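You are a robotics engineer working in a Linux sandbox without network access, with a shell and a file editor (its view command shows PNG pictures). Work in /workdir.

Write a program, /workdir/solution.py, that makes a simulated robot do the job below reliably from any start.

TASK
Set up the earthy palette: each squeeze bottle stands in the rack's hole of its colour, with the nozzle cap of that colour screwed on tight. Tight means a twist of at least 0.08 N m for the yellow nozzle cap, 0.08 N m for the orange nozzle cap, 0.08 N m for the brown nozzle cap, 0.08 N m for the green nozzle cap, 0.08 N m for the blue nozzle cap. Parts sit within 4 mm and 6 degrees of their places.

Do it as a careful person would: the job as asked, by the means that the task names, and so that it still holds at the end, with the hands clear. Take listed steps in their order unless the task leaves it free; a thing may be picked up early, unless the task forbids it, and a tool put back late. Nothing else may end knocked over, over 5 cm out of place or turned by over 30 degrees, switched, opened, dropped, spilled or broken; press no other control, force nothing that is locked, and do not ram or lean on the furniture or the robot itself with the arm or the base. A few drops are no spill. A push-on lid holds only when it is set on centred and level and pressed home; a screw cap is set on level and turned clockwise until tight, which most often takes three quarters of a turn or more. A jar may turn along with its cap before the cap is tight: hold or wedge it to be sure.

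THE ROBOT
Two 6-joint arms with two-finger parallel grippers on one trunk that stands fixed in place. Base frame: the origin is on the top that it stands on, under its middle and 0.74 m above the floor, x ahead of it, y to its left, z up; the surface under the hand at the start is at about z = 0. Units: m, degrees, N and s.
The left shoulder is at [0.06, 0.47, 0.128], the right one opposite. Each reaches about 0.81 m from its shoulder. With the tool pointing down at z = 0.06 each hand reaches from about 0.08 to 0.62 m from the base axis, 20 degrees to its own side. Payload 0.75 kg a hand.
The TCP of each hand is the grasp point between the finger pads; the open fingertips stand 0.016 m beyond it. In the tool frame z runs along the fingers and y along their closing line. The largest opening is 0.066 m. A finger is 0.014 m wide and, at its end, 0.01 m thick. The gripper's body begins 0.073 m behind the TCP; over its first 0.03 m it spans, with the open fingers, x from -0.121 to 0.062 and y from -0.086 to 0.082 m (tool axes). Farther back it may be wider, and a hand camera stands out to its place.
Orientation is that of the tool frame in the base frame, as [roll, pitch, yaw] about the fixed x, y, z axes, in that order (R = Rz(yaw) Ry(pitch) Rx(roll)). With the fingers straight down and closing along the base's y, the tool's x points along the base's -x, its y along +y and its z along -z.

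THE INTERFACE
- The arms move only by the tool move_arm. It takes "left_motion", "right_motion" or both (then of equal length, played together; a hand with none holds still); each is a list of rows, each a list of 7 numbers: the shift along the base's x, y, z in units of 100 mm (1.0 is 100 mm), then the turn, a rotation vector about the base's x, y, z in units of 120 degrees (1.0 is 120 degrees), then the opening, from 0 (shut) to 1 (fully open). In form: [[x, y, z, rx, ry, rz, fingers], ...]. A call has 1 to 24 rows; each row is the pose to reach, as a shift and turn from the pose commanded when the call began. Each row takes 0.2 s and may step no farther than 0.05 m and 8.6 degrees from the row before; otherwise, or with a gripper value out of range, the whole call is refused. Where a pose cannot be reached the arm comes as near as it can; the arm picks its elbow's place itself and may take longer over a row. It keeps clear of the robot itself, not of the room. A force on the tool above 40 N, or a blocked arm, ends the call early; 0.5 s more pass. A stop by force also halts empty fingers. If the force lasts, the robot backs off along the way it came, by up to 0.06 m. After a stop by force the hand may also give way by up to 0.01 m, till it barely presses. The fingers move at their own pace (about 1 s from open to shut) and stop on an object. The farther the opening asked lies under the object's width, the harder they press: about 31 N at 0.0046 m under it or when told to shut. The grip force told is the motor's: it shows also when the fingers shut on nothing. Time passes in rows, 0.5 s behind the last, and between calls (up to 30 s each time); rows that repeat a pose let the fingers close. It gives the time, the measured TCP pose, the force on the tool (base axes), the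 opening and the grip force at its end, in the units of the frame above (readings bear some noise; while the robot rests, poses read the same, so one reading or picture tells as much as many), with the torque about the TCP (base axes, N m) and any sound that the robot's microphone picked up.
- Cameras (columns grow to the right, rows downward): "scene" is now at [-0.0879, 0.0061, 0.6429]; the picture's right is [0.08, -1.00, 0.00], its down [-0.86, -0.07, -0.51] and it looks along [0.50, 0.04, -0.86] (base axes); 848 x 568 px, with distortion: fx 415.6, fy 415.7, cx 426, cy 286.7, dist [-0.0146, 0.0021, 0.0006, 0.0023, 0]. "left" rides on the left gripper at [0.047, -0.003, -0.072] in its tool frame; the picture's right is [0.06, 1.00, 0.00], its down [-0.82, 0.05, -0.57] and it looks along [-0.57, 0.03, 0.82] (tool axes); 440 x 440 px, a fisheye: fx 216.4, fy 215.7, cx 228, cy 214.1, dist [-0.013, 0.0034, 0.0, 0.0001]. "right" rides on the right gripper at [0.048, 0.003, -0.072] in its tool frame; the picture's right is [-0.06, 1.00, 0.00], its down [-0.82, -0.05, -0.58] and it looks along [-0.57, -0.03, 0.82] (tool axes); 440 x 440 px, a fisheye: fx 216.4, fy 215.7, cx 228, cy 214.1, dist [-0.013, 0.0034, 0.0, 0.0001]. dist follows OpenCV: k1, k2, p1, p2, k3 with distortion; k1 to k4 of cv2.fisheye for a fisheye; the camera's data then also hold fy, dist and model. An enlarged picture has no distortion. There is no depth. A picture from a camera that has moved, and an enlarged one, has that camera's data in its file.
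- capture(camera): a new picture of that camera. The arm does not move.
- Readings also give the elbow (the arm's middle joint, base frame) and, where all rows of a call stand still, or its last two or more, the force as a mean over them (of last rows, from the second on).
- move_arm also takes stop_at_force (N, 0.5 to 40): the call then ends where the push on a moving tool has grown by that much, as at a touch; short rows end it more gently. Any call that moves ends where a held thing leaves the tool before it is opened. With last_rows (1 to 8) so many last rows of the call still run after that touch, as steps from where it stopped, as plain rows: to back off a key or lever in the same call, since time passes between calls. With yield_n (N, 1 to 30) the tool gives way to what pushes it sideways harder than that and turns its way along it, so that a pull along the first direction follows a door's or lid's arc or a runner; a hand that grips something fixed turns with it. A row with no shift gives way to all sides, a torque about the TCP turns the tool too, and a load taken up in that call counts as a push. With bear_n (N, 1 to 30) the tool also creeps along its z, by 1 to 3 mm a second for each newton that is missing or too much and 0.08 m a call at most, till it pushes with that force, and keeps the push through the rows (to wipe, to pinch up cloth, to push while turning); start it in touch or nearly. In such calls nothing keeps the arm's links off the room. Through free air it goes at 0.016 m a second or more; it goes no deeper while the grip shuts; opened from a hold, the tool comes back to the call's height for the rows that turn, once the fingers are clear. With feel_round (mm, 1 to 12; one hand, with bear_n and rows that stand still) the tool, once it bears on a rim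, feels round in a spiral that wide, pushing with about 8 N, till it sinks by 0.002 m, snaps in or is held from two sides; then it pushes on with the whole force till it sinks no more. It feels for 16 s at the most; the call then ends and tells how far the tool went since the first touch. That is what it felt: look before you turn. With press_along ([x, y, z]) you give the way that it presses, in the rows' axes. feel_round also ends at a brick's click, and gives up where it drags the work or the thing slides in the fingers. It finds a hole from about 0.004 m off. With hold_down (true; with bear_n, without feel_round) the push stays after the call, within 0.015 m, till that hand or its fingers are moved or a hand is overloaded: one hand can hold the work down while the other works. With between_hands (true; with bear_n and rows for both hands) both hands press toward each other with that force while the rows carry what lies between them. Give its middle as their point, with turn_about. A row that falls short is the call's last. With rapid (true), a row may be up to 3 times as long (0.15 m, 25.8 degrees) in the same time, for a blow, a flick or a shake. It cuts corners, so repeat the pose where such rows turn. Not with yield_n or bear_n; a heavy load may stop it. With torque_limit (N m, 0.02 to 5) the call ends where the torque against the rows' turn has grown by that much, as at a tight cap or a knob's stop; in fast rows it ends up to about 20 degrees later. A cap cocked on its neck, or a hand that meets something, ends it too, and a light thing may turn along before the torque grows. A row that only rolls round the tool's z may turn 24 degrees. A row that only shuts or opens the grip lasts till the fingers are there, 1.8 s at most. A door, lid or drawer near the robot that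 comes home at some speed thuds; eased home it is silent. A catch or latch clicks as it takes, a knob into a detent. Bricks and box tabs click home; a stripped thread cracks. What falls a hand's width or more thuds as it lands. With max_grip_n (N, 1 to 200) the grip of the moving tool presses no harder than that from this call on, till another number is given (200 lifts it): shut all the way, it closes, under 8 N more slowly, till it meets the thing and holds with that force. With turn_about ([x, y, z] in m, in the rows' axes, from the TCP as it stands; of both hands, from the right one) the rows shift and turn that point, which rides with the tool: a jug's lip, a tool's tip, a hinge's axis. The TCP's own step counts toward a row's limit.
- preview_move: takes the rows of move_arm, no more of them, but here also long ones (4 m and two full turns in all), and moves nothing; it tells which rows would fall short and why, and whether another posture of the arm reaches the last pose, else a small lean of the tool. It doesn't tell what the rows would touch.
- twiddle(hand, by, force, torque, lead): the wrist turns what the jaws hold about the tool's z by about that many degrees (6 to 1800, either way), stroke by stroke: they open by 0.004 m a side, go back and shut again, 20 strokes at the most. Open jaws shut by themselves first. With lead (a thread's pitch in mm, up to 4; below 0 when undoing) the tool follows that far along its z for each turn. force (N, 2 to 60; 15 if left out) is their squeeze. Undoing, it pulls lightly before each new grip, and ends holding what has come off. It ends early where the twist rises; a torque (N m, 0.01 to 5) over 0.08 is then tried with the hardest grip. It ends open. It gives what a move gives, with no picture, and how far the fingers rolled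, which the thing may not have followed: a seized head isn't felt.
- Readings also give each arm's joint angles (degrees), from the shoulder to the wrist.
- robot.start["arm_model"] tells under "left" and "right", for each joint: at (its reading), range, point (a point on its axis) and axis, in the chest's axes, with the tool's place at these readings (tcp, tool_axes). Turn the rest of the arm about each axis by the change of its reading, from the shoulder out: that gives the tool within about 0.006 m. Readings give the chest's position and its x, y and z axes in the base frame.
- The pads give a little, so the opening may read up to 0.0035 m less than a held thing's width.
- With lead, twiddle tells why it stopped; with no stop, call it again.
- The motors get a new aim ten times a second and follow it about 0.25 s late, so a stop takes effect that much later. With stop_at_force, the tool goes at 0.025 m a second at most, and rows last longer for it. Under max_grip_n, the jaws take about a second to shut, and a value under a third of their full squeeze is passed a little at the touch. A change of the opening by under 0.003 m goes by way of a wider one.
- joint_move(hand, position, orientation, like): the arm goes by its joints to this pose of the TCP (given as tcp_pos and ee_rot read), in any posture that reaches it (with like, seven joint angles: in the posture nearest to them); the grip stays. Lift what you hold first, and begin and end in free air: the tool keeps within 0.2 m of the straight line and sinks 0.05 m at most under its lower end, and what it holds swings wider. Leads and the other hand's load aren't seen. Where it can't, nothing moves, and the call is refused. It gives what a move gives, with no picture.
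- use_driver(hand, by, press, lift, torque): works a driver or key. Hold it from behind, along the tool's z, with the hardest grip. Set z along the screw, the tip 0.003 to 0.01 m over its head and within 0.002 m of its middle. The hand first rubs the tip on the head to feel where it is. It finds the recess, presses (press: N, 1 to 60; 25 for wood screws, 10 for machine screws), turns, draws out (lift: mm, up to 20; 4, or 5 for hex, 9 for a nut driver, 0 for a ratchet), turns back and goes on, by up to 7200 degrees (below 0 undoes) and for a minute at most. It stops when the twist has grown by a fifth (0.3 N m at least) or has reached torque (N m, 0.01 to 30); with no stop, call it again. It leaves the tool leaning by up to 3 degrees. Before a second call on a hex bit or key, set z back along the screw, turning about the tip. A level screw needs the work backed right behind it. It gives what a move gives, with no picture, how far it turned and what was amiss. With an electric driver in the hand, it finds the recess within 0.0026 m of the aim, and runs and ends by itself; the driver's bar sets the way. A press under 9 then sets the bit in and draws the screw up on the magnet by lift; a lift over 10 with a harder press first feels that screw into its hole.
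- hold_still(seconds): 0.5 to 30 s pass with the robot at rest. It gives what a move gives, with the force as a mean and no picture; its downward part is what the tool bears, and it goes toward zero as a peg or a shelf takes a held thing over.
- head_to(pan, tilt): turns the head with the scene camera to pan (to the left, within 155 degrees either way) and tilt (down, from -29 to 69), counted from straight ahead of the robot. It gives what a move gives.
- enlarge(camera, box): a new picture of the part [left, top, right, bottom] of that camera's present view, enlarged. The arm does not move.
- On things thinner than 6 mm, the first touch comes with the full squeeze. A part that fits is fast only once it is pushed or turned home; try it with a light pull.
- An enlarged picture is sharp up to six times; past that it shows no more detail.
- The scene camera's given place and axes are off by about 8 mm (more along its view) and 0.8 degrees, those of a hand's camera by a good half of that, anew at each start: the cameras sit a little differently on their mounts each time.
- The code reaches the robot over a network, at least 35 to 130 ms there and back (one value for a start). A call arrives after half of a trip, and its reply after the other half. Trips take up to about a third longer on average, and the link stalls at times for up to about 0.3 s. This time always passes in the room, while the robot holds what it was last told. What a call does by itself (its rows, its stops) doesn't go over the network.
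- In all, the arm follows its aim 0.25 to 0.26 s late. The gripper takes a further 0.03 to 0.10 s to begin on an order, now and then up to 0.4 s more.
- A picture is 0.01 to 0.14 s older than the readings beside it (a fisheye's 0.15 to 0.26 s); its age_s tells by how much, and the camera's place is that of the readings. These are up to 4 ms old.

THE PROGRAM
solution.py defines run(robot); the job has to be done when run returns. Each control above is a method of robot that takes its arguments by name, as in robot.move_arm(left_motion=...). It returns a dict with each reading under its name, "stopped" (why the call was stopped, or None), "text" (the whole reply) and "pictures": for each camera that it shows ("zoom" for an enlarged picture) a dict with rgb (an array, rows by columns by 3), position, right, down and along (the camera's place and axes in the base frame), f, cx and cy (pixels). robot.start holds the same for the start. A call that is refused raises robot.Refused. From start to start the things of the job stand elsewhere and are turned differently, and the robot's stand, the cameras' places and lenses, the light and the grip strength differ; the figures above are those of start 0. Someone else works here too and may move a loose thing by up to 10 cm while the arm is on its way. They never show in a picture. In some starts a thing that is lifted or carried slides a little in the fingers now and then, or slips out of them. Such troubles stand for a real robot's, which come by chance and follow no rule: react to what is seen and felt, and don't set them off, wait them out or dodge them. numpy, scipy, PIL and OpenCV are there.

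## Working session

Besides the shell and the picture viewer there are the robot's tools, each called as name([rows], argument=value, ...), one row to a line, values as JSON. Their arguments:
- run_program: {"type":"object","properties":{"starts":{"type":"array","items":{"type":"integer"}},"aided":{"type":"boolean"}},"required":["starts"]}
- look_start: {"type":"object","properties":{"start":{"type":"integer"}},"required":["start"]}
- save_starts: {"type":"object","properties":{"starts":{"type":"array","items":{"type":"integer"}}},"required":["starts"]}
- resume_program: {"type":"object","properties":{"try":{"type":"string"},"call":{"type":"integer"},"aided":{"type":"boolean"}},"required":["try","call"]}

Start 0 reads:
clock: 0.0
left_tcp_pos: [0.3216, 0.149, 0.2764]
left_ee_rot: [179.5, -0.4, 179.9]
left_contact_force: [-0.5, -0.3, 0.5]
left_ft_torque: [0.07, 0.04, 0.0]
left_grip_width: 0.0659
left_gripper_force: 0.1
left_joint angles: [50.8, 12.7, 0.0, 64.1, 0.0, 103.9, 50.7]
left_elbow: [0.137, 0.3747, 0.4075]
right_tcp_pos: [0.3286, -0.1324, 0.2356]
right_ee_rot: [-179.4, -0.4, 180.0]
right_contact_force: [-0.9, 0.1, -1.5]
right_ft_torque: [0.05, -0.04, 0.02]
right_grip_width: 0.0658
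right_gripper_force: 0.1
right_joint angles: [51.5, 15.1, 0.0, 68.6, 0.0, 97.0, 51.4]
right_elbow: [0.1407, -0.3631, 0.4017]
chest position: [0.0003, -0.0, 0.1279]
chest axes: [[1.0, -0.0004, 0.0], [0.0004, 1.0, 0.0], [0.0, 0.0, 1.0]]
head pan, tilt: [4.8, 59.7]
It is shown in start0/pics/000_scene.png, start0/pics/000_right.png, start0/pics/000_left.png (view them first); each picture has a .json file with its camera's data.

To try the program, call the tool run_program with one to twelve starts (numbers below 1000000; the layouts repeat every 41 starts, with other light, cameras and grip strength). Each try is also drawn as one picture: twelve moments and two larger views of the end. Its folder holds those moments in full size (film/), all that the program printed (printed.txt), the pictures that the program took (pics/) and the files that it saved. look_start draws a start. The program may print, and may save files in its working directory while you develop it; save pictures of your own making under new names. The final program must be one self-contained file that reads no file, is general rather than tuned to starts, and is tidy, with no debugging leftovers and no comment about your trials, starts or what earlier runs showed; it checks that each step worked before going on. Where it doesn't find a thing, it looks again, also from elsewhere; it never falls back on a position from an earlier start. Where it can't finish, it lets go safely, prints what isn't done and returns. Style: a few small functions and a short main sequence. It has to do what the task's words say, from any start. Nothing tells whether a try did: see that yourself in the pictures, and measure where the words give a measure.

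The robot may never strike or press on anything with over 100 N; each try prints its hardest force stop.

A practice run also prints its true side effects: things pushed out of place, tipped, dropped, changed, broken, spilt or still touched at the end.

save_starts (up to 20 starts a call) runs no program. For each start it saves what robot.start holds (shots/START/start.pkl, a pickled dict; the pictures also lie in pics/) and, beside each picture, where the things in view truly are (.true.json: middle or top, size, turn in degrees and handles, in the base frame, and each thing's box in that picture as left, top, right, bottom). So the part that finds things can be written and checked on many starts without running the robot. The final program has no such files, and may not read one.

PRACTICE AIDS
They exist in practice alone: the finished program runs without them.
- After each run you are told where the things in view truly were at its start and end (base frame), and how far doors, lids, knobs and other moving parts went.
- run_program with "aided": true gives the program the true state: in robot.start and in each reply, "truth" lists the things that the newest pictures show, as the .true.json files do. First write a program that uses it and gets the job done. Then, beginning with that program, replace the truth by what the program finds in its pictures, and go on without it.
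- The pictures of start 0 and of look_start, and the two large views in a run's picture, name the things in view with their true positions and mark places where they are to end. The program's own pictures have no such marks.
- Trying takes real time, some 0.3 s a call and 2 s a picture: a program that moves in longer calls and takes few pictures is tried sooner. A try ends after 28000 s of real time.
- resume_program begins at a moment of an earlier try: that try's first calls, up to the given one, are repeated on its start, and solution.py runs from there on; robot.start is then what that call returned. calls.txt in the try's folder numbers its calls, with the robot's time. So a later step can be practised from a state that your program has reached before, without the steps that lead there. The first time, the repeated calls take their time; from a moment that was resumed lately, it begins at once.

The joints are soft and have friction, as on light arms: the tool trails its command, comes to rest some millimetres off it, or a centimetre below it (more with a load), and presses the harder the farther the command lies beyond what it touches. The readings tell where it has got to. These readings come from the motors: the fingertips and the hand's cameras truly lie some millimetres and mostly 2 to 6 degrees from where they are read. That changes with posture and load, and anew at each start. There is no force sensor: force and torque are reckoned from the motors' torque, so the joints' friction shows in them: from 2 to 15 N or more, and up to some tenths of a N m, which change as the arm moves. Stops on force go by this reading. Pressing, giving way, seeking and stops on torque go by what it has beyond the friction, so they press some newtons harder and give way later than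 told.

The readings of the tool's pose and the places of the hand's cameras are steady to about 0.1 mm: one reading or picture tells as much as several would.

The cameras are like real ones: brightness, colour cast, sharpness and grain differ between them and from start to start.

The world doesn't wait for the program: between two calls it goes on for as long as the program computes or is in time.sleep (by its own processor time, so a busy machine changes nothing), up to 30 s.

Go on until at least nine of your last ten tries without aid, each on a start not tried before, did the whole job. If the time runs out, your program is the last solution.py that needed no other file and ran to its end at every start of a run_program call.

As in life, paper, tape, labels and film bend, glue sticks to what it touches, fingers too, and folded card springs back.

```bash
cd /workdir; ls -laR . | head -50; cat start0/pics/*.json; nproc; free -g; python3 -c "import cv2, scipy, numpy; print(cv2.__version__, scipy.__version__, numpy.__version__)"; pip list 2>/dev/null
```

```text
.:
total 16
drwxr-xr-x  4 agent agent 4096 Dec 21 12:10 .
drwxr-xr-x 22 root  root  4096 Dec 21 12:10 ..
drwxr-xr-x  2 agent agent 4096 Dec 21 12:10 pics
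drwxr-xr-x  3 agent agent 4096 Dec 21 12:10 start0

./pics:
total 8
drwxr-xr-x 2 agent agent 4096 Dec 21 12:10 .
drwxr-xr-x 4 agent agent 4096 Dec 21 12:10 ..

./start0:
total 12
drwxr-xr-x 3 agent agent 4096 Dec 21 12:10 .
drwxr-xr-x 4 agent agent 4096 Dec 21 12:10 ..
drwxr-xr-x 2 agent agent 4096 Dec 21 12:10 pics

./start0/pics:
total 1096
drwxr-xr-x 2 agent agent   4096 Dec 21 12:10 .
drwxr-xr-x 3 agent agent   4096 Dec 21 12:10 ..
-rw-r--r-- 1 agent agent    269 Jan  1  1970 000_left.json
-rw-r--r-- 1 agent agent 257907 Jan  1  1970 000_left.png
-rw-r--r-- 1 agent agent    273 Jan  1  1970 000_right.json
-rw-r--r-- 1 agent agent 249409 Jan  1  1970 000_right.png
-rw-r--r-- 1 agent agent    274 Jan  1  1970 000_scene.json
-rw-r--r-- 1 agent agent 590168 Jan  1  1970 000_scene.png
{"position": [0.275, 0.1463, 0.3489], "right": [-0.0585, 0.9982, 0.0099], "down": [0.8212, 0.0425, 0.5691], "along": [0.5677, 0.0414, -0.8222], "f": 216.4, "cx": 228.0, "cy": 214.1, "fy": 215.7, "dist": [-0.013, 0.0034, 0.0, 0.0001], "model": "fisheye", "age_s": 0.244}{"position": [0.2828, -0.1266, 0.3071], "right": [0.0596, 0.9982, -0.0097], "down": [0.8208, -0.0435, 0.5696], "along": [0.5681, -0.0419, -0.8218], "f": 216.4, "cx": 228.0, "cy": 214.1, "fy": 215.7, "dist": [-0.013, 0.0034, 0.0, 0.0001], "model": "fisheye", "age_s": 0.159}{"position": [-0.0879, 0.0061, 0.6429], "right": [0.0833, -0.9965, 0.0], "down": [-0.86, -0.0719, -0.5053], "along": [0.5035, 0.0421, -0.863], "f": 415.6, "cx": 426.0, "cy": 286.7, "fy": 415.7, "dist": [-0.0146, 0.0021, 0.0006, 0.0023, 0], "model": "radial", "age_s": 0.031}2
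               total        used        free      shared  buff/cache   available
Mem:               3           0           3           0           0           3
Swap:              0           0           0
4.12.0 1.16.1 2.3.5
```

View /workdir/start0/pics/000_scene.png

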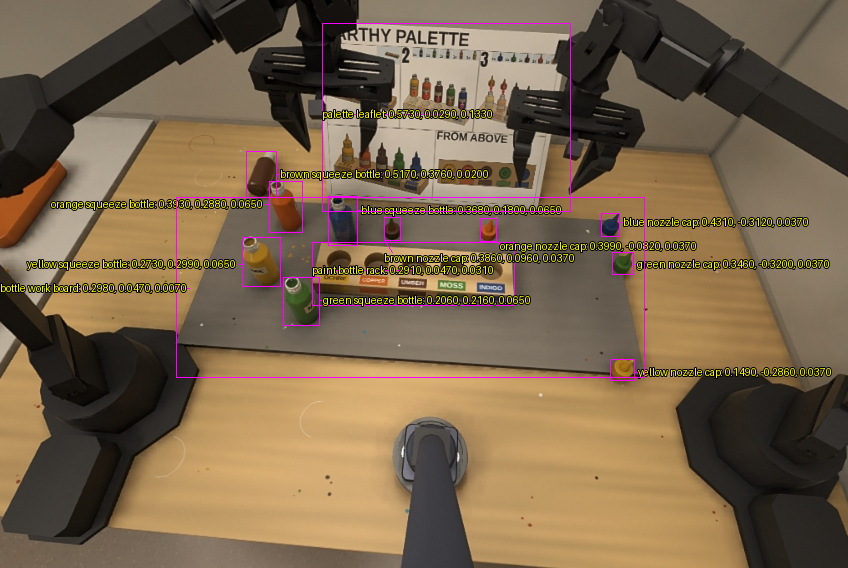

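View /workdir/start0/pics/000_right.png

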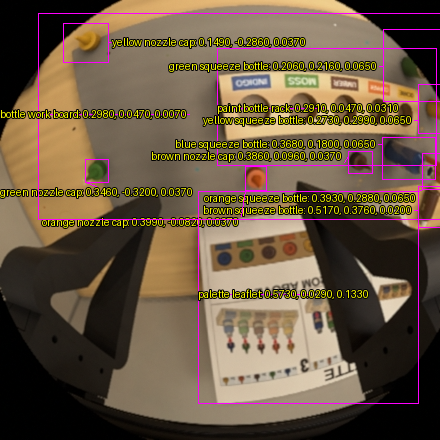

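View /workdir/start0/pics/000_left.png

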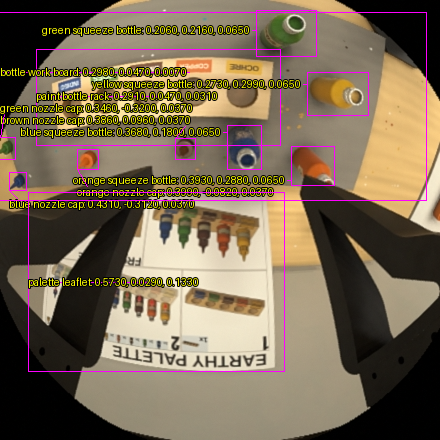

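save_starts(starts=[0,1,2,3,4,5,6,7,8,9,10,11,12,13,14,15,16,17,18,19])

```text
shots/0: start.pkl, pics/000_scene.true.json, pics/000_right.true.json, pics/000_left.true.json
shots/1: start.pkl, pics/000_scene.true.json, pics/000_right.true.json, pics/000_left.true.json
shots/2: start.pkl, pics/000_scene.true.json, pics/000_right.true.json, pics/000_left.true.json
shots/3: start.pkl, pics/000_scene.true.json, pics/000_right.true.json, pics/000_left.true.json
shots/4: start.pkl, pics/000_scene.true.json, pics/000_right.true.json, pics/000_left.true.json
shots/5: start.pkl, pics/000_scene.true.json, pics/000_right.true.json, pics/000_left.true.json
shots/6: start.pkl, pics/000_scene.true.json, pics/000_right.true.json, pics/000_left.true.json
shots/7: start.pkl, pics/000_scene.true.json, pics/000_right.true.json, pics/000_left.true.json
shots/8: start.pkl, pics/000_scene.true.json, pics/000_right.true.json, pics/000_left.true.json
shots/9: start.pkl, pics/000_scene.true.json, pics/000_right.true.json, pics/000_left.true.json
shots/10: start.pkl, pics/000_scene.true.json, pics/000_right.true.json, pics/000_left.true.json
shots/11: start.pkl, pics/000_scene.true.json, pics/000_right.true.json, pics/000_left.true.json
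shots/12: start.pkl, pics/000_scene.true.json, pics/000_right.true.json, pics/000_left.true.json
shots/13: start.pkl, pics/000_scene.true.json, pics/000_right.true.json, pics/000_left.true.json
shots/14: start.pkl, pics/000_scene.true.json, pics/000_right.true.json, pics/000_left.true.json
shots/15: start.pkl, pics/000_scene.true.json, pics/000_right.true.json, pics/000_left.true.json
shots/16: start.pkl, pics/000_scene.true.json, pics/000_right.true.json, pics/000_left.true.json
shots/17: start.pkl, pics/000_scene.true.json, pics/000_right.true.json, pics/000_left.true.json
shots/18: start.pkl, pics/000_scene.true.json, pics/000_right.true.json, pics/000_left.true.json
shots/19: start.pkl, pics/000_scene.true.json, pics/000_right.true.json, pics/000_left.true.json
```

```bash
cd /workdir; ls -R shots/0; cat shots/0/pics/000_scene.true.json; python3 -c "
import pickle
s=pickle.load(open('shots/0/start.pkl','rb'))
for k,v in s.items():
    if k=='pictures':
        for c,p in v.items(): print(c,{a:(b.shape if a=='rgb' else b) for a,b in p.items()})
    else: print(k,':',v)
"
```

```text
shots/0:
pics
start.pkl

shots/0/pics:
000_left.json
000_left.png
000_left.true.json
000_right.json
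000_right.png
000_right.true.json
000_scene.json
000_scene.png
000_scene.true.json
{"time_s": 0.0, "things": [{"name": "paint bottle rack", "centre": [0.291, 0.047, 0.031], "size": [0.33, 0.082, 0.034], "yaw": -89.0, "tilt": 0, "foot_top_z": [0.014, 0.048], "box": [312, 242, 514, 305]}, {"name": "yellow squeeze bottle", "centre": [0.273, 0.299, 0.065], "size": [0.04, 0.04, 0.102], "yaw": -119.0, "tilt": 0, "foot_top_z": [0.014, 0.116], "box": [242, 237, 280, 286]}, {"name": "orange squeeze bottle", "centre": [0.393, 0.288, 0.065], "size": [0.04, 0.04, 0.102], "yaw": 68.0, "tilt": 0, "foot_top_z": [0.014, 0.116], "box": [269, 181, 302, 232]}, {"name": "brown squeeze bottle", "centre": [0.517, 0.376, 0.02], "size": [0.04, 0.04, 0.102], "yaw": 90.0, "tilt": 90, "foot_top_z": [-0.004, 0.043], "box": [246, 151, 276, 197]}, {"name": "green squeeze bottle", "centre": [0.206, 0.216, 0.065], "size": [0.04, 0.04, 0.102], "yaw": 15.0, "tilt": 0, "foot_top_z": [0.014, 0.116], "box": [283, 277, 319, 325]}, {"name": "blue squeeze bottle", "centre": [0.368, 0.18, 0.065], "size": [0.04, 0.04, 0.102], "yaw": 107.0, "tilt": 0, "foot_top_z": [0.014, 0.116], "box": [328, 196, 357, 245]}, {"name": "yellow nozzle cap", "centre": [0.149, -0.286, 0.037], "size": [0.028, 0.028, 0.046], "yaw": -125.0, "tilt": 0, "foot_top_z": [0.014, 0.06], "box": [610, 359, 634, 380]}, {"name": "orange nozzle cap", "centre": [0.399, -0.082, 0.037], "size": [0.028, 0.028, 0.046], "yaw": -39.0, "tilt": 0, "foot_top_z": [0.014, 0.06], "box": [480, 218, 496, 241]}, {"name": "brown nozzle cap", "centre": [0.386, 0.096, 0.037], "size": [0.028, 0.028, 0.046], "yaw": -14.0, "tilt": 0, "foot_top_z": [0.014, 0.06], "box": [384, 217, 400, 240]}, {"name": "green nozzle cap", "centre": [0.346, -0.32, 0.037], "size": [0.028,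 0.028, 0.046], "yaw": -178.0, "tilt": 0, "foot_top_z": [0.014, 0.06], "box": [612, 252, 633, 274]}, {"name": "blue nozzle cap", "centre": [0.431, -0.312, 0.037], "size": [0.028, 0.028, 0.046], "yaw": -121.0, "tilt": 0, "foot_top_z": [0.014, 0.06], "box": [601, 213, 619, 236]}, {"name": "bottle work board", "centre": [0.298, 0.047, 0.007], "size": [0.74, 0.31, 0.014], "yaw": -89.0, "tilt": 0, "foot_top_z": [0.0, 0.014], "box": [176, 197, 644, 377]}, {"name": "palette leaflet", "centre": [0.573, 0.029, 0.133], "size": [0.42, 0.193, 0.265], "yaw": -89.0, "tilt": 0, "foot_top_z": [0.0, 0.265], "box": [322, 23, 570, 211]}]}stopped : None
text : clock: 0.0
left_tcp_pos: [0.3216, 0.149, 0.2764]
left_ee_rot: [179.5, -0.4, 179.9]
left_contact_force: [-0.5, -0.3, 0.5]
left_ft_torque: [0.07, 0.04, 0.0]
left_grip_width: 0.0659
left_gripper_force: 0.1
left_joint angles: [50.8, 12.7, 0.0, 64.1, 0.0, 103.9, 50.7]
left_elbow: [0.137, 0.3747, 0.4075]
right_tcp_pos: [0.3286, -0.1324, 0.2356]
right_ee_rot: [-179.4, -0.4, 180.0]
right_contact_force: [-0.9, 0.1, -1.5]
right_ft_torque: [0.05, -0.04, 0.02]
right_grip_width: 0.0658
right_gripper_force: 0.1
right_joint angles: [51.5, 15.1, 0.0, 68.6, 0.0, 97.0, 51.4]
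right_elbow: [0.1407, -0.3631, 0.4017]
chest position: [0.0003, -0.0, 0.1279]
chest axes: [[1.0, -0.0004, 0.0], [0.0004, 1.0, 0.0], [0.0, 0.0, 1.0]]
head pan, tilt: [4.8, 59.7]
clock : 0.0
left_tcp_pos : [0.3216, 0.149, 0.2764]
left_ee_rot : [179.5, -0.4, 179.9]
left_contact_force : [-0.5, -0.3, 0.5]
left_ft_torque : [0.07, 0.04, 0.0]
left_grip_width : 0.0659
left_gripper_force : 0.1
left_joint angles : [50.8, 12.7, 0.0, 64.1, 0.0, 103.9, 50.7]
left_elbow : [0.137, 0.3747, 0.4075]
right_tcp_pos : [0.3286, -0.1324, 0.2356]
right_ee_rot : [-179.4, -0.4, 180.0]
right_contact_force : [-0.9, 0.1, -1.5]
right_ft_torque : [0.05, -0.04, 0.02]
right_grip_width : 0.0658
right_gripper_force : 0.1
right_joint angles : [51.5, 15.1, 0.0, 68.6, 0.0, 97.0, 51.4]
right_elbow : [0.1407, -0.3631, 0.4017]
chest position : [0.0003, -0.0, 0.1279]
chest axes : [[1.0, -0.0004, 0.0], [0.0004, 1.0, 0.0], [0.0, 0.0, 1.0]]
head pan, tilt : [4.8, 59.7]
scene {'position': array([-0.0879,  0.0061,  0.6429]), 'right': array([ 0.0833, -0.9965,  0.    ]), 'down': array([-0.86  , -0.0719, -0.5053]), 'along': array([ 0.5035,  0.0421, -0.863 ]), 'f': 415.6, 'cx': 426.0, 'cy': 286.7, 'fy': 415.7, 'dist': array([-0.0146,  0.0021,  0.0006,  0.0023,  0.    ]), 'model': 'radial', 'age_s': 0.031, 'rgb': (568, 848, 3)}
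right {'position': array([ 0.2828, -0.1266,  0.3071]), 'right': array([ 0.0596,  0.9982, -0.0097]), 'down': array([ 0.8208, -0.0435,  0.5696]), 'along': array([ 0.5681, -0.0419, -0.8218]), 'f': 216.4, 'cx': 228.0, 'cy': 214.1, 'fy': 215.7, 'dist': array([-0.013 ,  0.0034,  0.    ,  0.0001]), 'model': 'fisheye', 'age_s': 0.159, 'rgb': (440, 440, 3)}
left {'position': array([0.275 , 0.1463, 0.3489]), 'right': array([-0.0585,  0.9982,  0.0099]), 'down': array([0.8212, 0.0425, 0.5691]), 'along': array([ 0.5677,  0.0414, -0.8222]), 'f': 216.4, 'cx': 228.0, 'cy': 214.1, 'fy': 215.7, 'dist': array([-0.013 ,  0.0034,  0.    ,  0.0001]), 'model': 'fisheye', 'age_s': 0.244, 'rgb': (440, 440, 3)}
arm_model : {'left': {'at': [50.8, 12.72, 0.0, 64.08, 0.03, 103.88, 50.72], 'range': [[-175.0, 175.0], [-104.0, 70.0], [0.0, 0.0], [2.0, 178.0], [-175.0, 175.0], [-105.0, 126.0], [-175.0, 175.0]], 'point': [[0.06, 0.47, -0.048], [0.06, 0.47, 0.0], [0.06, 0.47, 0.0], [0.1385, 0.3738, 0.2796], [0.2615, 0.2229, 0.3252], [0.3231, 0.1474, 0.348], [0.3222, 0.1484, 0.2433]], 'axis': [[0.0, 0.0, -1.0], [0.7749, 0.632, 0.0], [0.0, 0.0, 0.0], [0.7749, 0.632, 0.0], [-0.6153, 0.7545, -0.2282], [0.775, 0.6319, -0.0006], [0.008, -0.0089, 0.9999]], 'slides': [False, False, False, False, False, False, False], 'tcp': [0.3216, 0.1492, 0.1483], 'tool_axes': [[-1.0, 0.0007, 0.0072], [0.0008, 1.0, 0.0089], [-0.0072, 0.0089, -0.9999]]}, 'right': {'at': [51.53, 15.09, 0.0, 68.57, -0.02, 97.04, 51.44], 'range': [[-175.0, 175.0], [-104.0, 70.0], [0.0, 0.0], [2.0, 178.0], [-175.0, 175.0], [-105.0, 126.0], [-175.0, 175.0]], 'point': [[0.06, -0.47, -0.048], [0.06, -0.47, 0.0], [0.06, -0.47, 0.0], [0.1444, -0.3638, 0.2742], [0.268, -0.2082, 0.2963], [0.3299, -0.1304, 0.3073], [0.3291, -0.1314, 0.2026]], 'axis': [[0.0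, 0.0, 1.0], [-0.7829, 0.6222, 0.0], [0.0, 0.0, 0.0], [-0.7829, 0.6222, 0.0], [0.6184, 0.7781, 0.1105], [-0.7829, 0.6222, -0.0003], [-0.0074, -0.0097, -0.9999]], 'slides': [False, False, False, False, False, False, False], 'tcp': [0.3285, -0.1323, 0.1076], 'tool_axes': [[-1.0, -0.0006, 0.0066], [-0.0007, 1.0, -0.0097], [-0.0066, -0.0097, -0.9999]]}}
```

save_starts(starts=[20,21,22,23,24,25,26,27,28,29])

```text
shots/20: start.pkl, pics/000_scene.true.json, pics/000_right.true.json, pics/000_left.true.json
shots/21: start.pkl, pics/000_scene.true.json, pics/000_right.true.json, pics/000_left.true.json
shots/22: start.pkl, pics/000_scene.true.json, pics/000_right.true.json, pics/000_left.true.json
shots/23: start.pkl, pics/000_scene.true.json, pics/000_right.true.json, pics/000_left.true.json
shots/24: start.pkl, pics/000_scene.true.json, pics/000_right.true.json, pics/000_left.true.json
shots/25: start.pkl, pics/000_scene.true.json, pics/000_right.true.json, pics/000_left.true.json
shots/26: start.pkl, pics/000_scene.true.json, pics/000_right.true.json, pics/000_left.true.json
shots/27: start.pkl, pics/000_scene.true.json, pics/000_right.true.json, pics/000_left.true.json
shots/28: start.pkl, pics/000_scene.true.json, pics/000_right.true.json, pics/000_left.true.json
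shots/29: start.pkl, pics/000_scene.true.json, pics/000_right.true.json, pics/000_left.true.json
```

```bash
cd /workdir; python3 -c "
import json
for i in range(30):
    t=json.load(open(f'shots/{i}/pics/000_scene.true.json'))['things']
    print('---',i)
    for o in t: 
        if 'squeeze' in o['name'] or 'cap' in o['name']:
            print('   ',o['name'].split()[0][:2]+o['name'].split()[-1][0],o['centre'],o['tilt'] if o['tilt'] else '', o['yaw'] if o['tilt'] else '',end='')
        else: print('\n  ',o['name'],o['centre'],o['size'],o['yaw'],o['tilt'],end='')
    print()
"
python3 -c "
import cv2,numpy as np
for k in range(5):
    ims=[cv2.imread(f'shots/{i}/pics/000_scene.png') for i in range(k*6,k*6+6)]
    for i,im in enumerate(ims): cv2.putText(im,str(k*6+i),(5,30),0,1,(0,0,255),2)
    cv2.imwrite(f'pics/m{k}.png',np.vstack([np.hstack(ims[j:j+2]) for j in (0,2,4)]))
"
```

```text
--- 0

   paint bottle rack [0.291, 0.047, 0.031] [0.33, 0.082, 0.034] -89.0 0    yeb [0.273, 0.299, 0.065]      orb [0.393, 0.288, 0.065]      brb [0.517, 0.376, 0.02] 90 90.0    grb [0.206, 0.216, 0.065]      blb [0.368, 0.18, 0.065]      yec [0.149, -0.286, 0.037]      orc [0.399, -0.082, 0.037]      brc [0.386, 0.096, 0.037]      grc [0.346, -0.32, 0.037]      blc [0.431, -0.312, 0.037]  
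   bottle work board [0.298, 0.047, 0.007] [0.74, 0.31, 0.014] -89.0 0
   palette leaflet [0.573, 0.029, 0.133] [0.42, 0.193, 0.265] -89.0 0
--- 1

   paint bottle rack [0.302, -0.002, 0.031] [0.33, 0.082, 0.034] -90.0 0    yeb [0.389, 0.017, 0.065]      orb [0.358, 0.434, 0.02] 90 0.0    brb [0.123, 0.088, 0.051]      grb [0.385, 0.279, 0.065]      blb [0.228, 0.399, 0.051]      yec [0.197, -0.164, 0.037]      orc [0.415, -0.133, 0.037]      brc [0.18, -0.076, 0.037]      grc [0.361, -0.199, 0.037]      blc [0.241, -0.347, 0.037]  
   bottle work board [0.309, -0.002, 0.007] [0.74, 0.31, 0.014] -90.0 0
   palette leaflet [0.578, -0.025, 0.133] [0.42, 0.193, 0.265] -91.0 0
--- 2

   paint bottle rack [0.244, 0.144, 0.031] [0.33, 0.082, 0.034] 178.0 0    yeb [0.445, 0.042, 0.065]      orb [0.361, 0.331, 0.065]      brb [0.19, 0.373, 0.065]      grb [0.46, 0.332, 0.065]      blb [0.56, 0.397, 0.02] 90 91.0    yec [0.276, 0.041, 0.037]      orc [0.214, -0.002, 0.037]      brc [0.35, -0.327, 0.037]      grc [0.212, -0.223, 0.037]      blc [0.209, -0.094, 0.037]  
   bottle work board [0.342, 0.039, 0.007] [0.74, 0.31, 0.014] -89.0 0
   palette leaflet [0.625, 0.039, 0.133] [0.42, 0.193, 0.265] -90.0 0
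--- 3

   paint bottle rack [0.318, 0.028, 0.031] [0.33, 0.082, 0.034] 134.0 0    yeb [0.59, 0.295, 0.02] 90 -90.0    orb [0.291, 0.443, 0.02] 90 -3.0    brb [0.349, 0.297, 0.065]      grb [0.485, 0.446, 0.02] 90 -18.0    blb [0.416, 0.241, 0.065]      yec [0.322, -0.289, 0.037]      orc [0.305, -0.354, 0.037]      brc [0.552, -0.355, 0.014] 90 88.0    grc [0.377, -0.211, 0.037]      blc [0.21, -0.242, 0.037]  
   bottle work board [0.352, -0.014, 0.007] [0.74, 0.31, 0.014] -91.0 0
   palette leaflet [0.627, -0.052, 0.133] [0.42, 0.193, 0.265] -90.0 0
--- 4

   paint bottle rack [0.278, -0.04, 0.031] [0.33, 0.082, 0.034] 104.0 0    yeb [0.14, 0.117, 0.065]      orb [0.385, 0.208, 0.065]      brb [0.501, 0.366, 0.02] 90 92.0    grb [0.256, 0.416, 0.051]      blb [0.164, 0.376, 0.051]      yec [0.299, -0.441, 0.011] 113 25.0    orc [0.201, -0.354, 0.037]      brc [0.433, -0.337, 0.037]      grc [0.317, -0.325, 0.037]      blc [0.195, -0.297, 0.037]  
   bottle work board [0.287, -0.014, 0.007] [0.74, 0.31, 0.014] -89.0 0
   palette leaflet [0.573, -0.032, 0.133] [0.42, 0.193, 0.265] -90.0 0
--- 5

   paint bottle rack [0.244, 0.006, 0.031] [0.33, 0.082, 0.034] -91.0 0    yeb [0.449, 0.309, 0.051]      orb [0.341, 0.152, 0.065]      brb [0.117, 0.035, 0.065]      grb [0.116, 0.126, 0.065]      blb [0.346, 0.218, 0.065]      yec [0.362, -0.122, 0.037]      orc [0.365, -0.309, 0.037]      brc [0.391, -0.014, 0.037]      grc [0.102, -0.203, 0.037]      blc [0.131, -0.115, 0.037]  
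   bottle work board [0.251, 0.006, 0.007] [0.74, 0.31, 0.014] -91.0 0
   palette leaflet [0.525, 0.047, 0.133] [0.42, 0.193, 0.265] -89.0 0
--- 6

   paint bottle rack [0.331, -0.067, 0.031] [0.33, 0.082, 0.034] -102.0 0    yeb [0.347, 0.228, 0.065]      orb [0.238, 0.248, 0.065]      brb [0.088, 0.264, 0.02] 90 92.0    grb [0.549, 0.303, 0.02] 90 89.0    blb [0.171, 0.135, 0.065]      yec [0.076, -0.237, 0.011] 113 -152.0    orc [0.328, -0.293, 0.037]      brc [0.169, -0.145, 0.037]      grc [0.444, 0.015, 0.037]      blc [0.224, -0.272, 0.037]  
   bottle work board [0.309, -0.002, 0.007] [0.74, 0.31, 0.014] -90.0 0
   palette leaflet [0.577, -0.002, 0.133] [0.42, 0.193, 0.265] -90.0 0
--- 7

   paint bottle rack [0.308, -0.033, 0.031] [0.33, 0.082, 0.034] -112.0 0    yeb [0.275, 0.18, 0.065]      orb [0.265, 0.291, 0.065]      brb [0.182, 0.302, 0.065]      grb [0.357, 0.365, 0.051]      blb [0.077, 0.204, 0.051]      yec [0.305, -0.456, 0.023]      orc [0.272, -0.406, 0.037]      brc [0.17, -0.064, 0.037]      grc [0.386, -0.413, 0.037]      blc [0.109, -0.165, 0.037]  
   bottle work board [0.259, -0.052, 0.007] [0.74, 0.31, 0.014] -90.0 0
   palette leaflet [0.534, -0.065, 0.133] [0.42, 0.193, 0.265] -91.0 0
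--- 8

   paint bottle rack [0.295, 0.017, 0.031] [0.33, 0.082, 0.034] 46.0 0    yeb [0.121, 0.222, 0.02] 90 -88.0    orb [0.542, 0.329, 0.051]      brb [0.436, 0.207, 0.065]      grb [0.273, 0.211, 0.065]      blb [0.227, 0.361, 0.065]      yec [0.264, -0.373, 0.011] 113 -6.0    orc [0.484, -0.213, 0.037]      brc [0.152, -0.282, 0.011] 113 -148.0    grc [0.537, -0.252, 0.023]      blc [0.429, -0.31, 0.037]  
   bottle work board [0.359, 0.048, 0.007] [0.74, 0.31, 0.014] -90.0 0
   palette leaflet [0.627, 0.048, 0.133] [0.42, 0.193, 0.265] -90.0 0
--- 9

   paint bottle rack [0.291, -0.008, 0.031] [0.33, 0.082, 0.034] -89.0 0    yeb [0.448, 0.353, 0.065]      orb [0.358, 0.21, 0.065]      brb [0.414, 0.035, 0.065]      grb [0.051, 0.175, 0.02] 90 -85.0    blb [0.28, 0.321, 0.065]      yec [0.274, -0.229, 0.037]      orc [0.421, -0.04, 0.037]      brc [0.174, -0.214, 0.037]      grc [0.381, -0.096, 0.037]      blc [0.151, -0.028, 0.037]  
   bottle work board [0.298, -0.008, 0.007] [0.74, 0.31, 0.014] -89.0 0
   palette leaflet [0.587, 0.043, 0.133] [0.42, 0.193, 0.265] -90.0 0
--- 10

   paint bottle rack [0.338, -0.032, 0.031] [0.33, 0.082, 0.034] -79.0 0    yeb [0.376, 0.366, 0.065]      orb [0.284, 0.355, 0.065]      brb [0.262, 0.204, 0.065]      grb [0.168, 0.29, 0.065]      blb [0.052, -0.111, 0.02] 90 -87.0    yec [0.207, 0.002, 0.037]      orc [0.348, -0.351, 0.037]      brc [0.277, -0.411, 0.023]      grc [0.135, -0.319, 0.037]      blc [0.264, -0.295, 0.037]  
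   bottle work board [0.259, -0.002, 0.007] [0.74, 0.31, 0.014] -90.0 0
   palette leaflet [0.527, -0.002, 0.133] [0.42, 0.193, 0.265] -90.0 0
--- 11

   paint bottle rack [0.352, -0.052, 0.031] [0.33, 0.082, 0.034] -90.0 0    yeb [0.368, 0.272, 0.065]      orb [0.213, -0.133, 0.065]      brb [0.445, 0.104, 0.065]      grb [0.319, 0.343, 0.051]      blb [0.212, 0.177, 0.065]      yec [0.571, -0.351, 0.011] 113 32.0    orc [0.49, -0.072, 0.037]      brc [0.301, -0.38, 0.037]      grc [0.251, -0.439, 0.023]      blc [0.264, -0.228, 0.037]  
   bottle work board [0.359, -0.052, 0.007] [0.74, 0.31, 0.014] -90.0 0
   palette leaflet [0.633, -0.03, 0.133] [0.42, 0.193, 0.265] -91.0 0
--- 12

   paint bottle rack [0.331, -0.01, 0.031] [0.33, 0.082, 0.034] -89.0 0    yeb [0.371, 0.354, 0.065]      orb [0.212, 0.107, 0.065]      brb [0.46, 0.047, 0.065]      grb [0.365, 0.445, 0.02] 90 -1.0    blb [0.234, 0.263, 0.065]      yec [0.238, -0.125, 0.037]      orc [0.313, -0.342, 0.037]      brc [0.378, -0.346, 0.037]      grc [0.408, -0.178, 0.037]      blc [0.191, -0.056, 0.037]  
   bottle work board [0.338, -0.009, 0.007] [0.74, 0.31, 0.014] -89.0 0
   palette leaflet [0.634, -0.152, 0.133] [0.42, 0.193, 0.265] -91.0 0
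--- 13

   paint bottle rack [0.302, -0.002, 0.031] [0.33, 0.082, 0.034] -90.0 0    yeb [0.364, 0.298, 0.065]      orb [0.084, 0.275, 0.02] 90 -89.0    brb [0.072, 0.13, 0.02] 90 90.0    grb [0.248, 0.359, 0.065]      blb [0.39, 0.193, 0.065]      yec [0.237, -0.418, 0.014] 90 -4.0    orc [0.121, -0.184, 0.023]      brc [0.459, -0.279, 0.037]      grc [0.174, -0.309, 0.037]      blc [0.324, -0.404, 0.023]  
   bottle work board [0.309, -0.002, 0.007] [0.74, 0.31, 0.014] -90.0 0
   palette leaflet [0.577, -0.002, 0.133] [0.42, 0.193, 0.265] -90.0 0
--- 14

   paint bottle rack [0.34, 0.142, 0.031] [0.33, 0.082, 0.034] -75.0 0    yeb [0.398, 0.485, 0.02] 90 179.0    orb [0.315, 0.364, 0.065]      brb [0.465, 0.192, 0.065]      grb [0.172, 0.196, 0.051]      blb [0.27, 0.496, 0.02] 90 1.0    yec [0.425, -0.067, 0.037]      orc [0.218, -0.06, 0.037]      brc [0.348, -0.382, 0.011] 113 74.0    grc [0.412, -0.372, 0.011] 113 -164.0    blc [0.311, -0.371, 0.014] 90 -1.0
   bottle work board [0.359, 0.048, 0.007] [0.74, 0.31, 0.014] -90.0 0
   palette leaflet [0.627, 0.048, 0.133] [0.42, 0.193, 0.265] -90.0 0
--- 15

   paint bottle rack [0.294, -0.021, 0.031] [0.33, 0.082, 0.034] -91.0 0    yeb [0.344, 0.29, 0.065]      orb [0.153, 0.223, 0.065]      brb [0.406, 0.087, 0.065]      grb [0.197, 0.4, 0.051]      blb [0.161, 0.131, 0.065]      yec [0.439, -0.037, 0.037]      orc [0.316, -0.312, 0.037]      brc [0.428, -0.215, 0.037]      grc [0.162, -0.204, 0.037]      blc [0.212, -0.359, 0.037]  
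   bottle work board [0.301, -0.021, 0.007] [0.74, 0.31, 0.014] -91.0 0
   palette leaflet [0.577, -0.002, 0.133] [0.42, 0.193, 0.265] -90.0 0
--- 16

   paint bottle rack [0.179, 0.047, 0.031] [0.33, 0.082, 0.034] 78.0 0    yeb [0.434, 0.185, 0.065]      orb [0.528, 0.335, 0.02] 90 -90.0    brb [0.397, -0.056, 0.065]      grb [0.225, 0.298, 0.065]      blb [0.318, 0.489, 0.02] 90 -1.0    yec [0.397, -0.337, 0.037]      orc [0.459, -0.275, 0.037]      brc [0.344, -0.362, 0.023]      grc [0.238, -0.409, 0.023]      blc [0.135, -0.258, 0.023]  
   bottle work board [0.305, 0.031, 0.007] [0.74, 0.31, 0.014] -89.0 0
   palette leaflet [0.58, -0.021, 0.133] [0.42, 0.193, 0.265] -90.0 0
--- 17

   paint bottle rack [0.302, -0.002, 0.031] [0.33, 0.082, 0.034] -90.0 0    yeb [0.178, 0.297, 0.065]      orb [0.114, 0.16, 0.051]      brb [0.434, 0.392, 0.051]      grb [0.198, 0.443, 0.02] 90 -22.0    blb [0.414, -0.019, 0.065]      yec [0.188, -0.185, 0.037]      orc [0.375, -0.091, 0.037]      brc [0.105, -0.063, 0.011] 113 102.0    grc [0.515, -0.353, 0.011] 113 -69.0    blc [0.414, -0.336, 0.037]  
   bottle work board [0.309, -0.002, 0.007] [0.74, 0.31, 0.014] -90.0 0
   palette leaflet [0.582, 0.006, 0.133] [0.42, 0.193, 0.265] -90.0 0
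--- 18

   paint bottle rack [0.268, -0.07, 0.031] [0.33, 0.082, 0.034] -101.0 0    yeb [0.307, 0.332, 0.065]      orb [0.057, 0.084, 0.02] 90 -102.0    brb [0.419, 0.434, 0.02] 90 171.0    grb [0.164, 0.304, 0.065]      blb [0.366, 0.185, 0.065]      yec [0.374, 0.024, 0.037]      orc [0.276, -0.353, 0.037]      brc [0.306, -0.303, 0.037]      grc [0.156, 0.002, 0.037]      blc [0.43, -0.138, 0.037]  
   bottle work board [0.3, -0.025, 0.007] [0.74, 0.31, 0.014] -92.0 0
   palette leaflet [0.586, -0.118, 0.133] [0.42, 0.193, 0.265] -90.0 0
--- 19

   paint bottle rack [0.238, 0.176, 0.031] [0.33, 0.082, 0.034] 2.0 0    yeb [0.489, 0.391, 0.051]      orb [0.221, 0.305, 0.065]      brb [0.328, 0.308, 0.065]      grb [0.318, 0.413, 0.065]      blb [0.55, 0.322, 0.02] 90 89.0    yec [0.327, -0.348, 0.023]      orc [0.424, -0.277, 0.037]      brc [0.311, -0.247, 0.037]      grc [0.341, -0.017, 0.037]      blc [0.522, -0.264, 0.011] 113 -64.0
   bottle work board [0.309, 0.048, 0.007] [0.74, 0.31, 0.014] -90.0 0
   palette leaflet [0.579, 0.036, 0.133] [0.42, 0.193, 0.265] -91.0 0
--- 20

   paint bottle rack [0.306, -0.054, 0.031] [0.33, 0.082, 0.034] -102.0 0    yeb [0.396, 0.285, 0.065]      orb [0.105, 0.052, 0.065]      brb [0.162, -0.063, 0.065]      grb [0.139, 0.252, 0.065]      blb [0.392, 0.354, 0.051]      yec [0.373, -0.297, 0.037]      orc [0.046, -0.27, 0.011] 113 -93.0    brc [0.179, -0.364, 0.037]      grc [0.208, -0.448, 0.023]      blc [0.12, -0.175, 0.037]  
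   orange tray [0.354, 0.797, 0.015] [0.21, 0.21, 0.03] -90.0 0
   folded yellow t-shirt [0.109, 0.739, 0.031] [0.189, 0.229, 0.021] -89.0 0
   folded yellow t-shirt [0.101, 0.742, 0.01] [0.189, 0.229, 0.021] -91.0 0
--- 21

   paint bottle rack [0.354, 0.006, 0.031] [0.33, 0.082, 0.034] 93.0 0    yeb [0.383, 0.247, 0.065]      orb [0.331, 0.327, 0.065]      brb [0.211, 0.161, 0.065]      grb [0.128, 0.215, 0.051]      blb [0.067, 0.145, 0.02] 90 89.0    yec [0.242, 0.064, 0.037]      orc [0.121, -0.218, 0.023]      brc [0.173, -0.303, 0.037]      grc [0.419, -0.304, 0.037]      blc [0.223, -0.367, 0.037]  
   bottle work board [0.309, -0.002, 0.007] [0.74, 0.31, 0.014] -90.0 0
   palette leaflet [0.588, -0.023, 0.133] [0.42, 0.193, 0.265] -90.0 0
--- 22

   paint bottle rack [0.352, -0.052, 0.031] [0.33, 0.082, 0.034] -90.0 0    yeb [0.487, 0.067, 0.065]      orb [0.235, -0.031, 0.065]      brb [0.274, 0.162, 0.065]      grb [0.218, 0.259, 0.065]      blb [0.608, 0.29, 0.02] 90 -95.0    yec [0.457, -0.306, 0.037]      orc [0.281, -0.374, 0.037]      brc [0.149, -0.356, 0.011] 113 156.0    grc [0.44, 0.004, 0.037]      blc [0.269, -0.451, 0.023]  
   folded yellow t-shirt [0.209, 0.739, 0.031] [0.189, 0.229, 0.021] -89.0 0
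   orange tray [0.454, 0.797, 0.015] [0.21, 0.21, 0.03] -90.0 0
   folded yellow t-shirt [0.201, 0.742, 0.01] [0.189, 0.229, 0.021] -91.0 0
   bottle work board [0.359, -0.052, 0.007] [0.74, 0.31, 0.014] -90.0 0
--- 23

   paint bottle rack [0.323, -0.027, 0.031] [0.33, 0.082, 0.034] 97.0 0    yeb [0.209, 0.491, 0.02] 90 -1.0    orb [0.253, 0.236, 0.065]      brb [0.531, 0.401, 0.051]      grb [0.221, 0.155, 0.065]      blb [0.391, 0.366, 0.065]      yec [0.193, 0.065, 0.037]      orc [0.433, 0.075, 0.037]      brc [0.443, -0.072, 0.037]      grc [0.222, -0.262, 0.037]      blc [0.483, -0.203, 0.037]  
   bottle work board [0.342, 0.052, 0.007] [0.74, 0.31, 0.014] -91.0 0
   palette leaflet [0.634, 0.036, 0.133] [0.42, 0.193, 0.265] -89.0 0
--- 24

   paint bottle rack [0.339, 0.005, 0.031] [0.33, 0.082, 0.034] -90.0 0    yeb [0.424, 0.074, 0.065]      orb [0.555, 0.298, 0.051]      brb [0.397, 0.46, 0.02] 90 1.0    grb [0.238, 0.107, 0.065]      blb [0.343, 0.456, 0.051]      yec [0.348, -0.36, 0.037]      orc [0.467, -0.317, 0.037]      brc [0.145, -0.188, 0.011] 113 -105.0    grc [0.484, -0.095, 0.037]      blc [0.352, -0.275, 0.037]  
   bottle work board [0.346, 0.005, 0.007] [0.74, 0.31, 0.014] -90.0 0
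   palette leaflet [0.634, 0.033, 0.133] [0.42, 0.193, 0.265] -89.0 0
--- 25

   paint bottle rack [0.334, 0.065, 0.031] [0.33, 0.082, 0.034] 104.0 0    yeb [0.411, 0.321, 0.065]      orb [0.149, 0.005, 0.065]      brb [0.175, 0.134, 0.065]      grb [0.331, 0.287, 0.065]      blb [0.139, 0.266, 0.065]      yec [0.225, -0.315, 0.037]      orc [0.403, -0.298, 0.037]      brc [0.166, -0.136, 0.037]      grc [0.36, -0.161, 0.037]      blc [0.167, -0.251, 0.037]  
   palette leaflet [0.531, 0.01, 0.133] [0.42, 0.193, 0.265] -90.0 0
   bottle work board [0.259, 0.048, 0.007] [0.74, 0.31, 0.014] -90.0 0
--- 26

   paint bottle rack [0.356, 0.089, 0.031] [0.33, 0.082, 0.034] 95.0 0    yeb [0.265, 0.402, 0.065]      orb [0.195, 0.394, 0.065]      brb [0.226, 0.11, 0.065]      grb [0.221, 0.248, 0.065]      blb [0.303, 0.339, 0.065]      yec [0.208, -0.12, 0.037]      orc [0.536, -0.235, 0.023]      brc [0.301, -0.29, 0.037]      grc [0.239, -0.312, 0.023]      blc [0.318, -0.231, 0.037]  
   bottle work board [0.333, 0.074, 0.007] [0.74, 0.31, 0.014] -90.0 0
   palette leaflet [0.617, 0.024, 0.133] [0.42, 0.193, 0.265] -91.0 0
--- 27

   paint bottle rack [0.298, -0.085, 0.031] [0.33, 0.082, 0.034] -89.0 0    yeb [0.221, 0.273, 0.065]      orb [0.303, 0.223, 0.065]      brb [0.383, -0.011, 0.065]      grb [0.216, -0.047, 0.065]      blb [0.428, -0.076, 0.065]      yec [0.452, -0.378, 0.037]      orc [0.33, -0.441, 0.037]      brc [0.394, -0.274, 0.037]      grc [0.352, -0.33, 0.037]      blc [0.225, -0.241, 0.037]  
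   orange tray [0.404, 0.797, 0.015] [0.21, 0.21, 0.03] -90.0 0
   folded yellow t-shirt [0.159, 0.739, 0.031] [0.189, 0.229, 0.021] -89.0 0
   bottle work board [0.305, -0.085, 0.007] [0.74, 0.31, 0.014] -89.0 0
   folded yellow t-shirt [0.15, 0.742, 0.01] [0.189, 0.229, 0.021] -91.0 0
--- 28

   paint bottle rack [0.279, -0.027, 0.031] [0.33, 0.082, 0.034] 87.0 0    yeb [0.348, 0.403, 0.051]      orb [0.115, 0.199, 0.051]      brb [0.203, 0.184, 0.065]      grb [0.467, 0.462, 0.02] 90 -175.0    blb [0.428, 0.087, 0.065]      yec [0.447, -0.3, 0.037]      orc [0.374, -0.157, 0.037]      brc [0.198, -0.152, 0.037]      grc [0.429, -0.101, 0.037]      blc [0.234, -0.397, 0.023]  
   bottle work board [0.309, -0.002, 0.007] [0.74, 0.31, 0.014] -90.0 0
   palette leaflet [0.587, -0.044, 0.133] [0.42, 0.193, 0.265] -91.0 0
--- 29

   paint bottle rack [0.335, 0.01, 0.031] [0.33, 0.082, 0.034] 83.0 0    yeb [0.346, 0.358, 0.065]      orb [0.478, 0.172, 0.065]      brb [0.197, 0.167, 0.065]      grb [0.572, 0.448, 0.02] 90 92.0    blb [0.327, 0.46, 0.051]      yec [0.431, -0.129, 0.037]      orc [0.216, -0.131, 0.037]      brc [0.365, -0.314, 0.037]      grc [0.467, -0.329, 0.037]      blc [0.494, -0.156, 0.037]  
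   bottle work board [0.352, 0.02, 0.007] [0.74, 0.31, 0.014] -89.0 0
   palette leaflet [0.635, 0.022, 0.133] [0.42, 0.193, 0.265] -89.0 0
```

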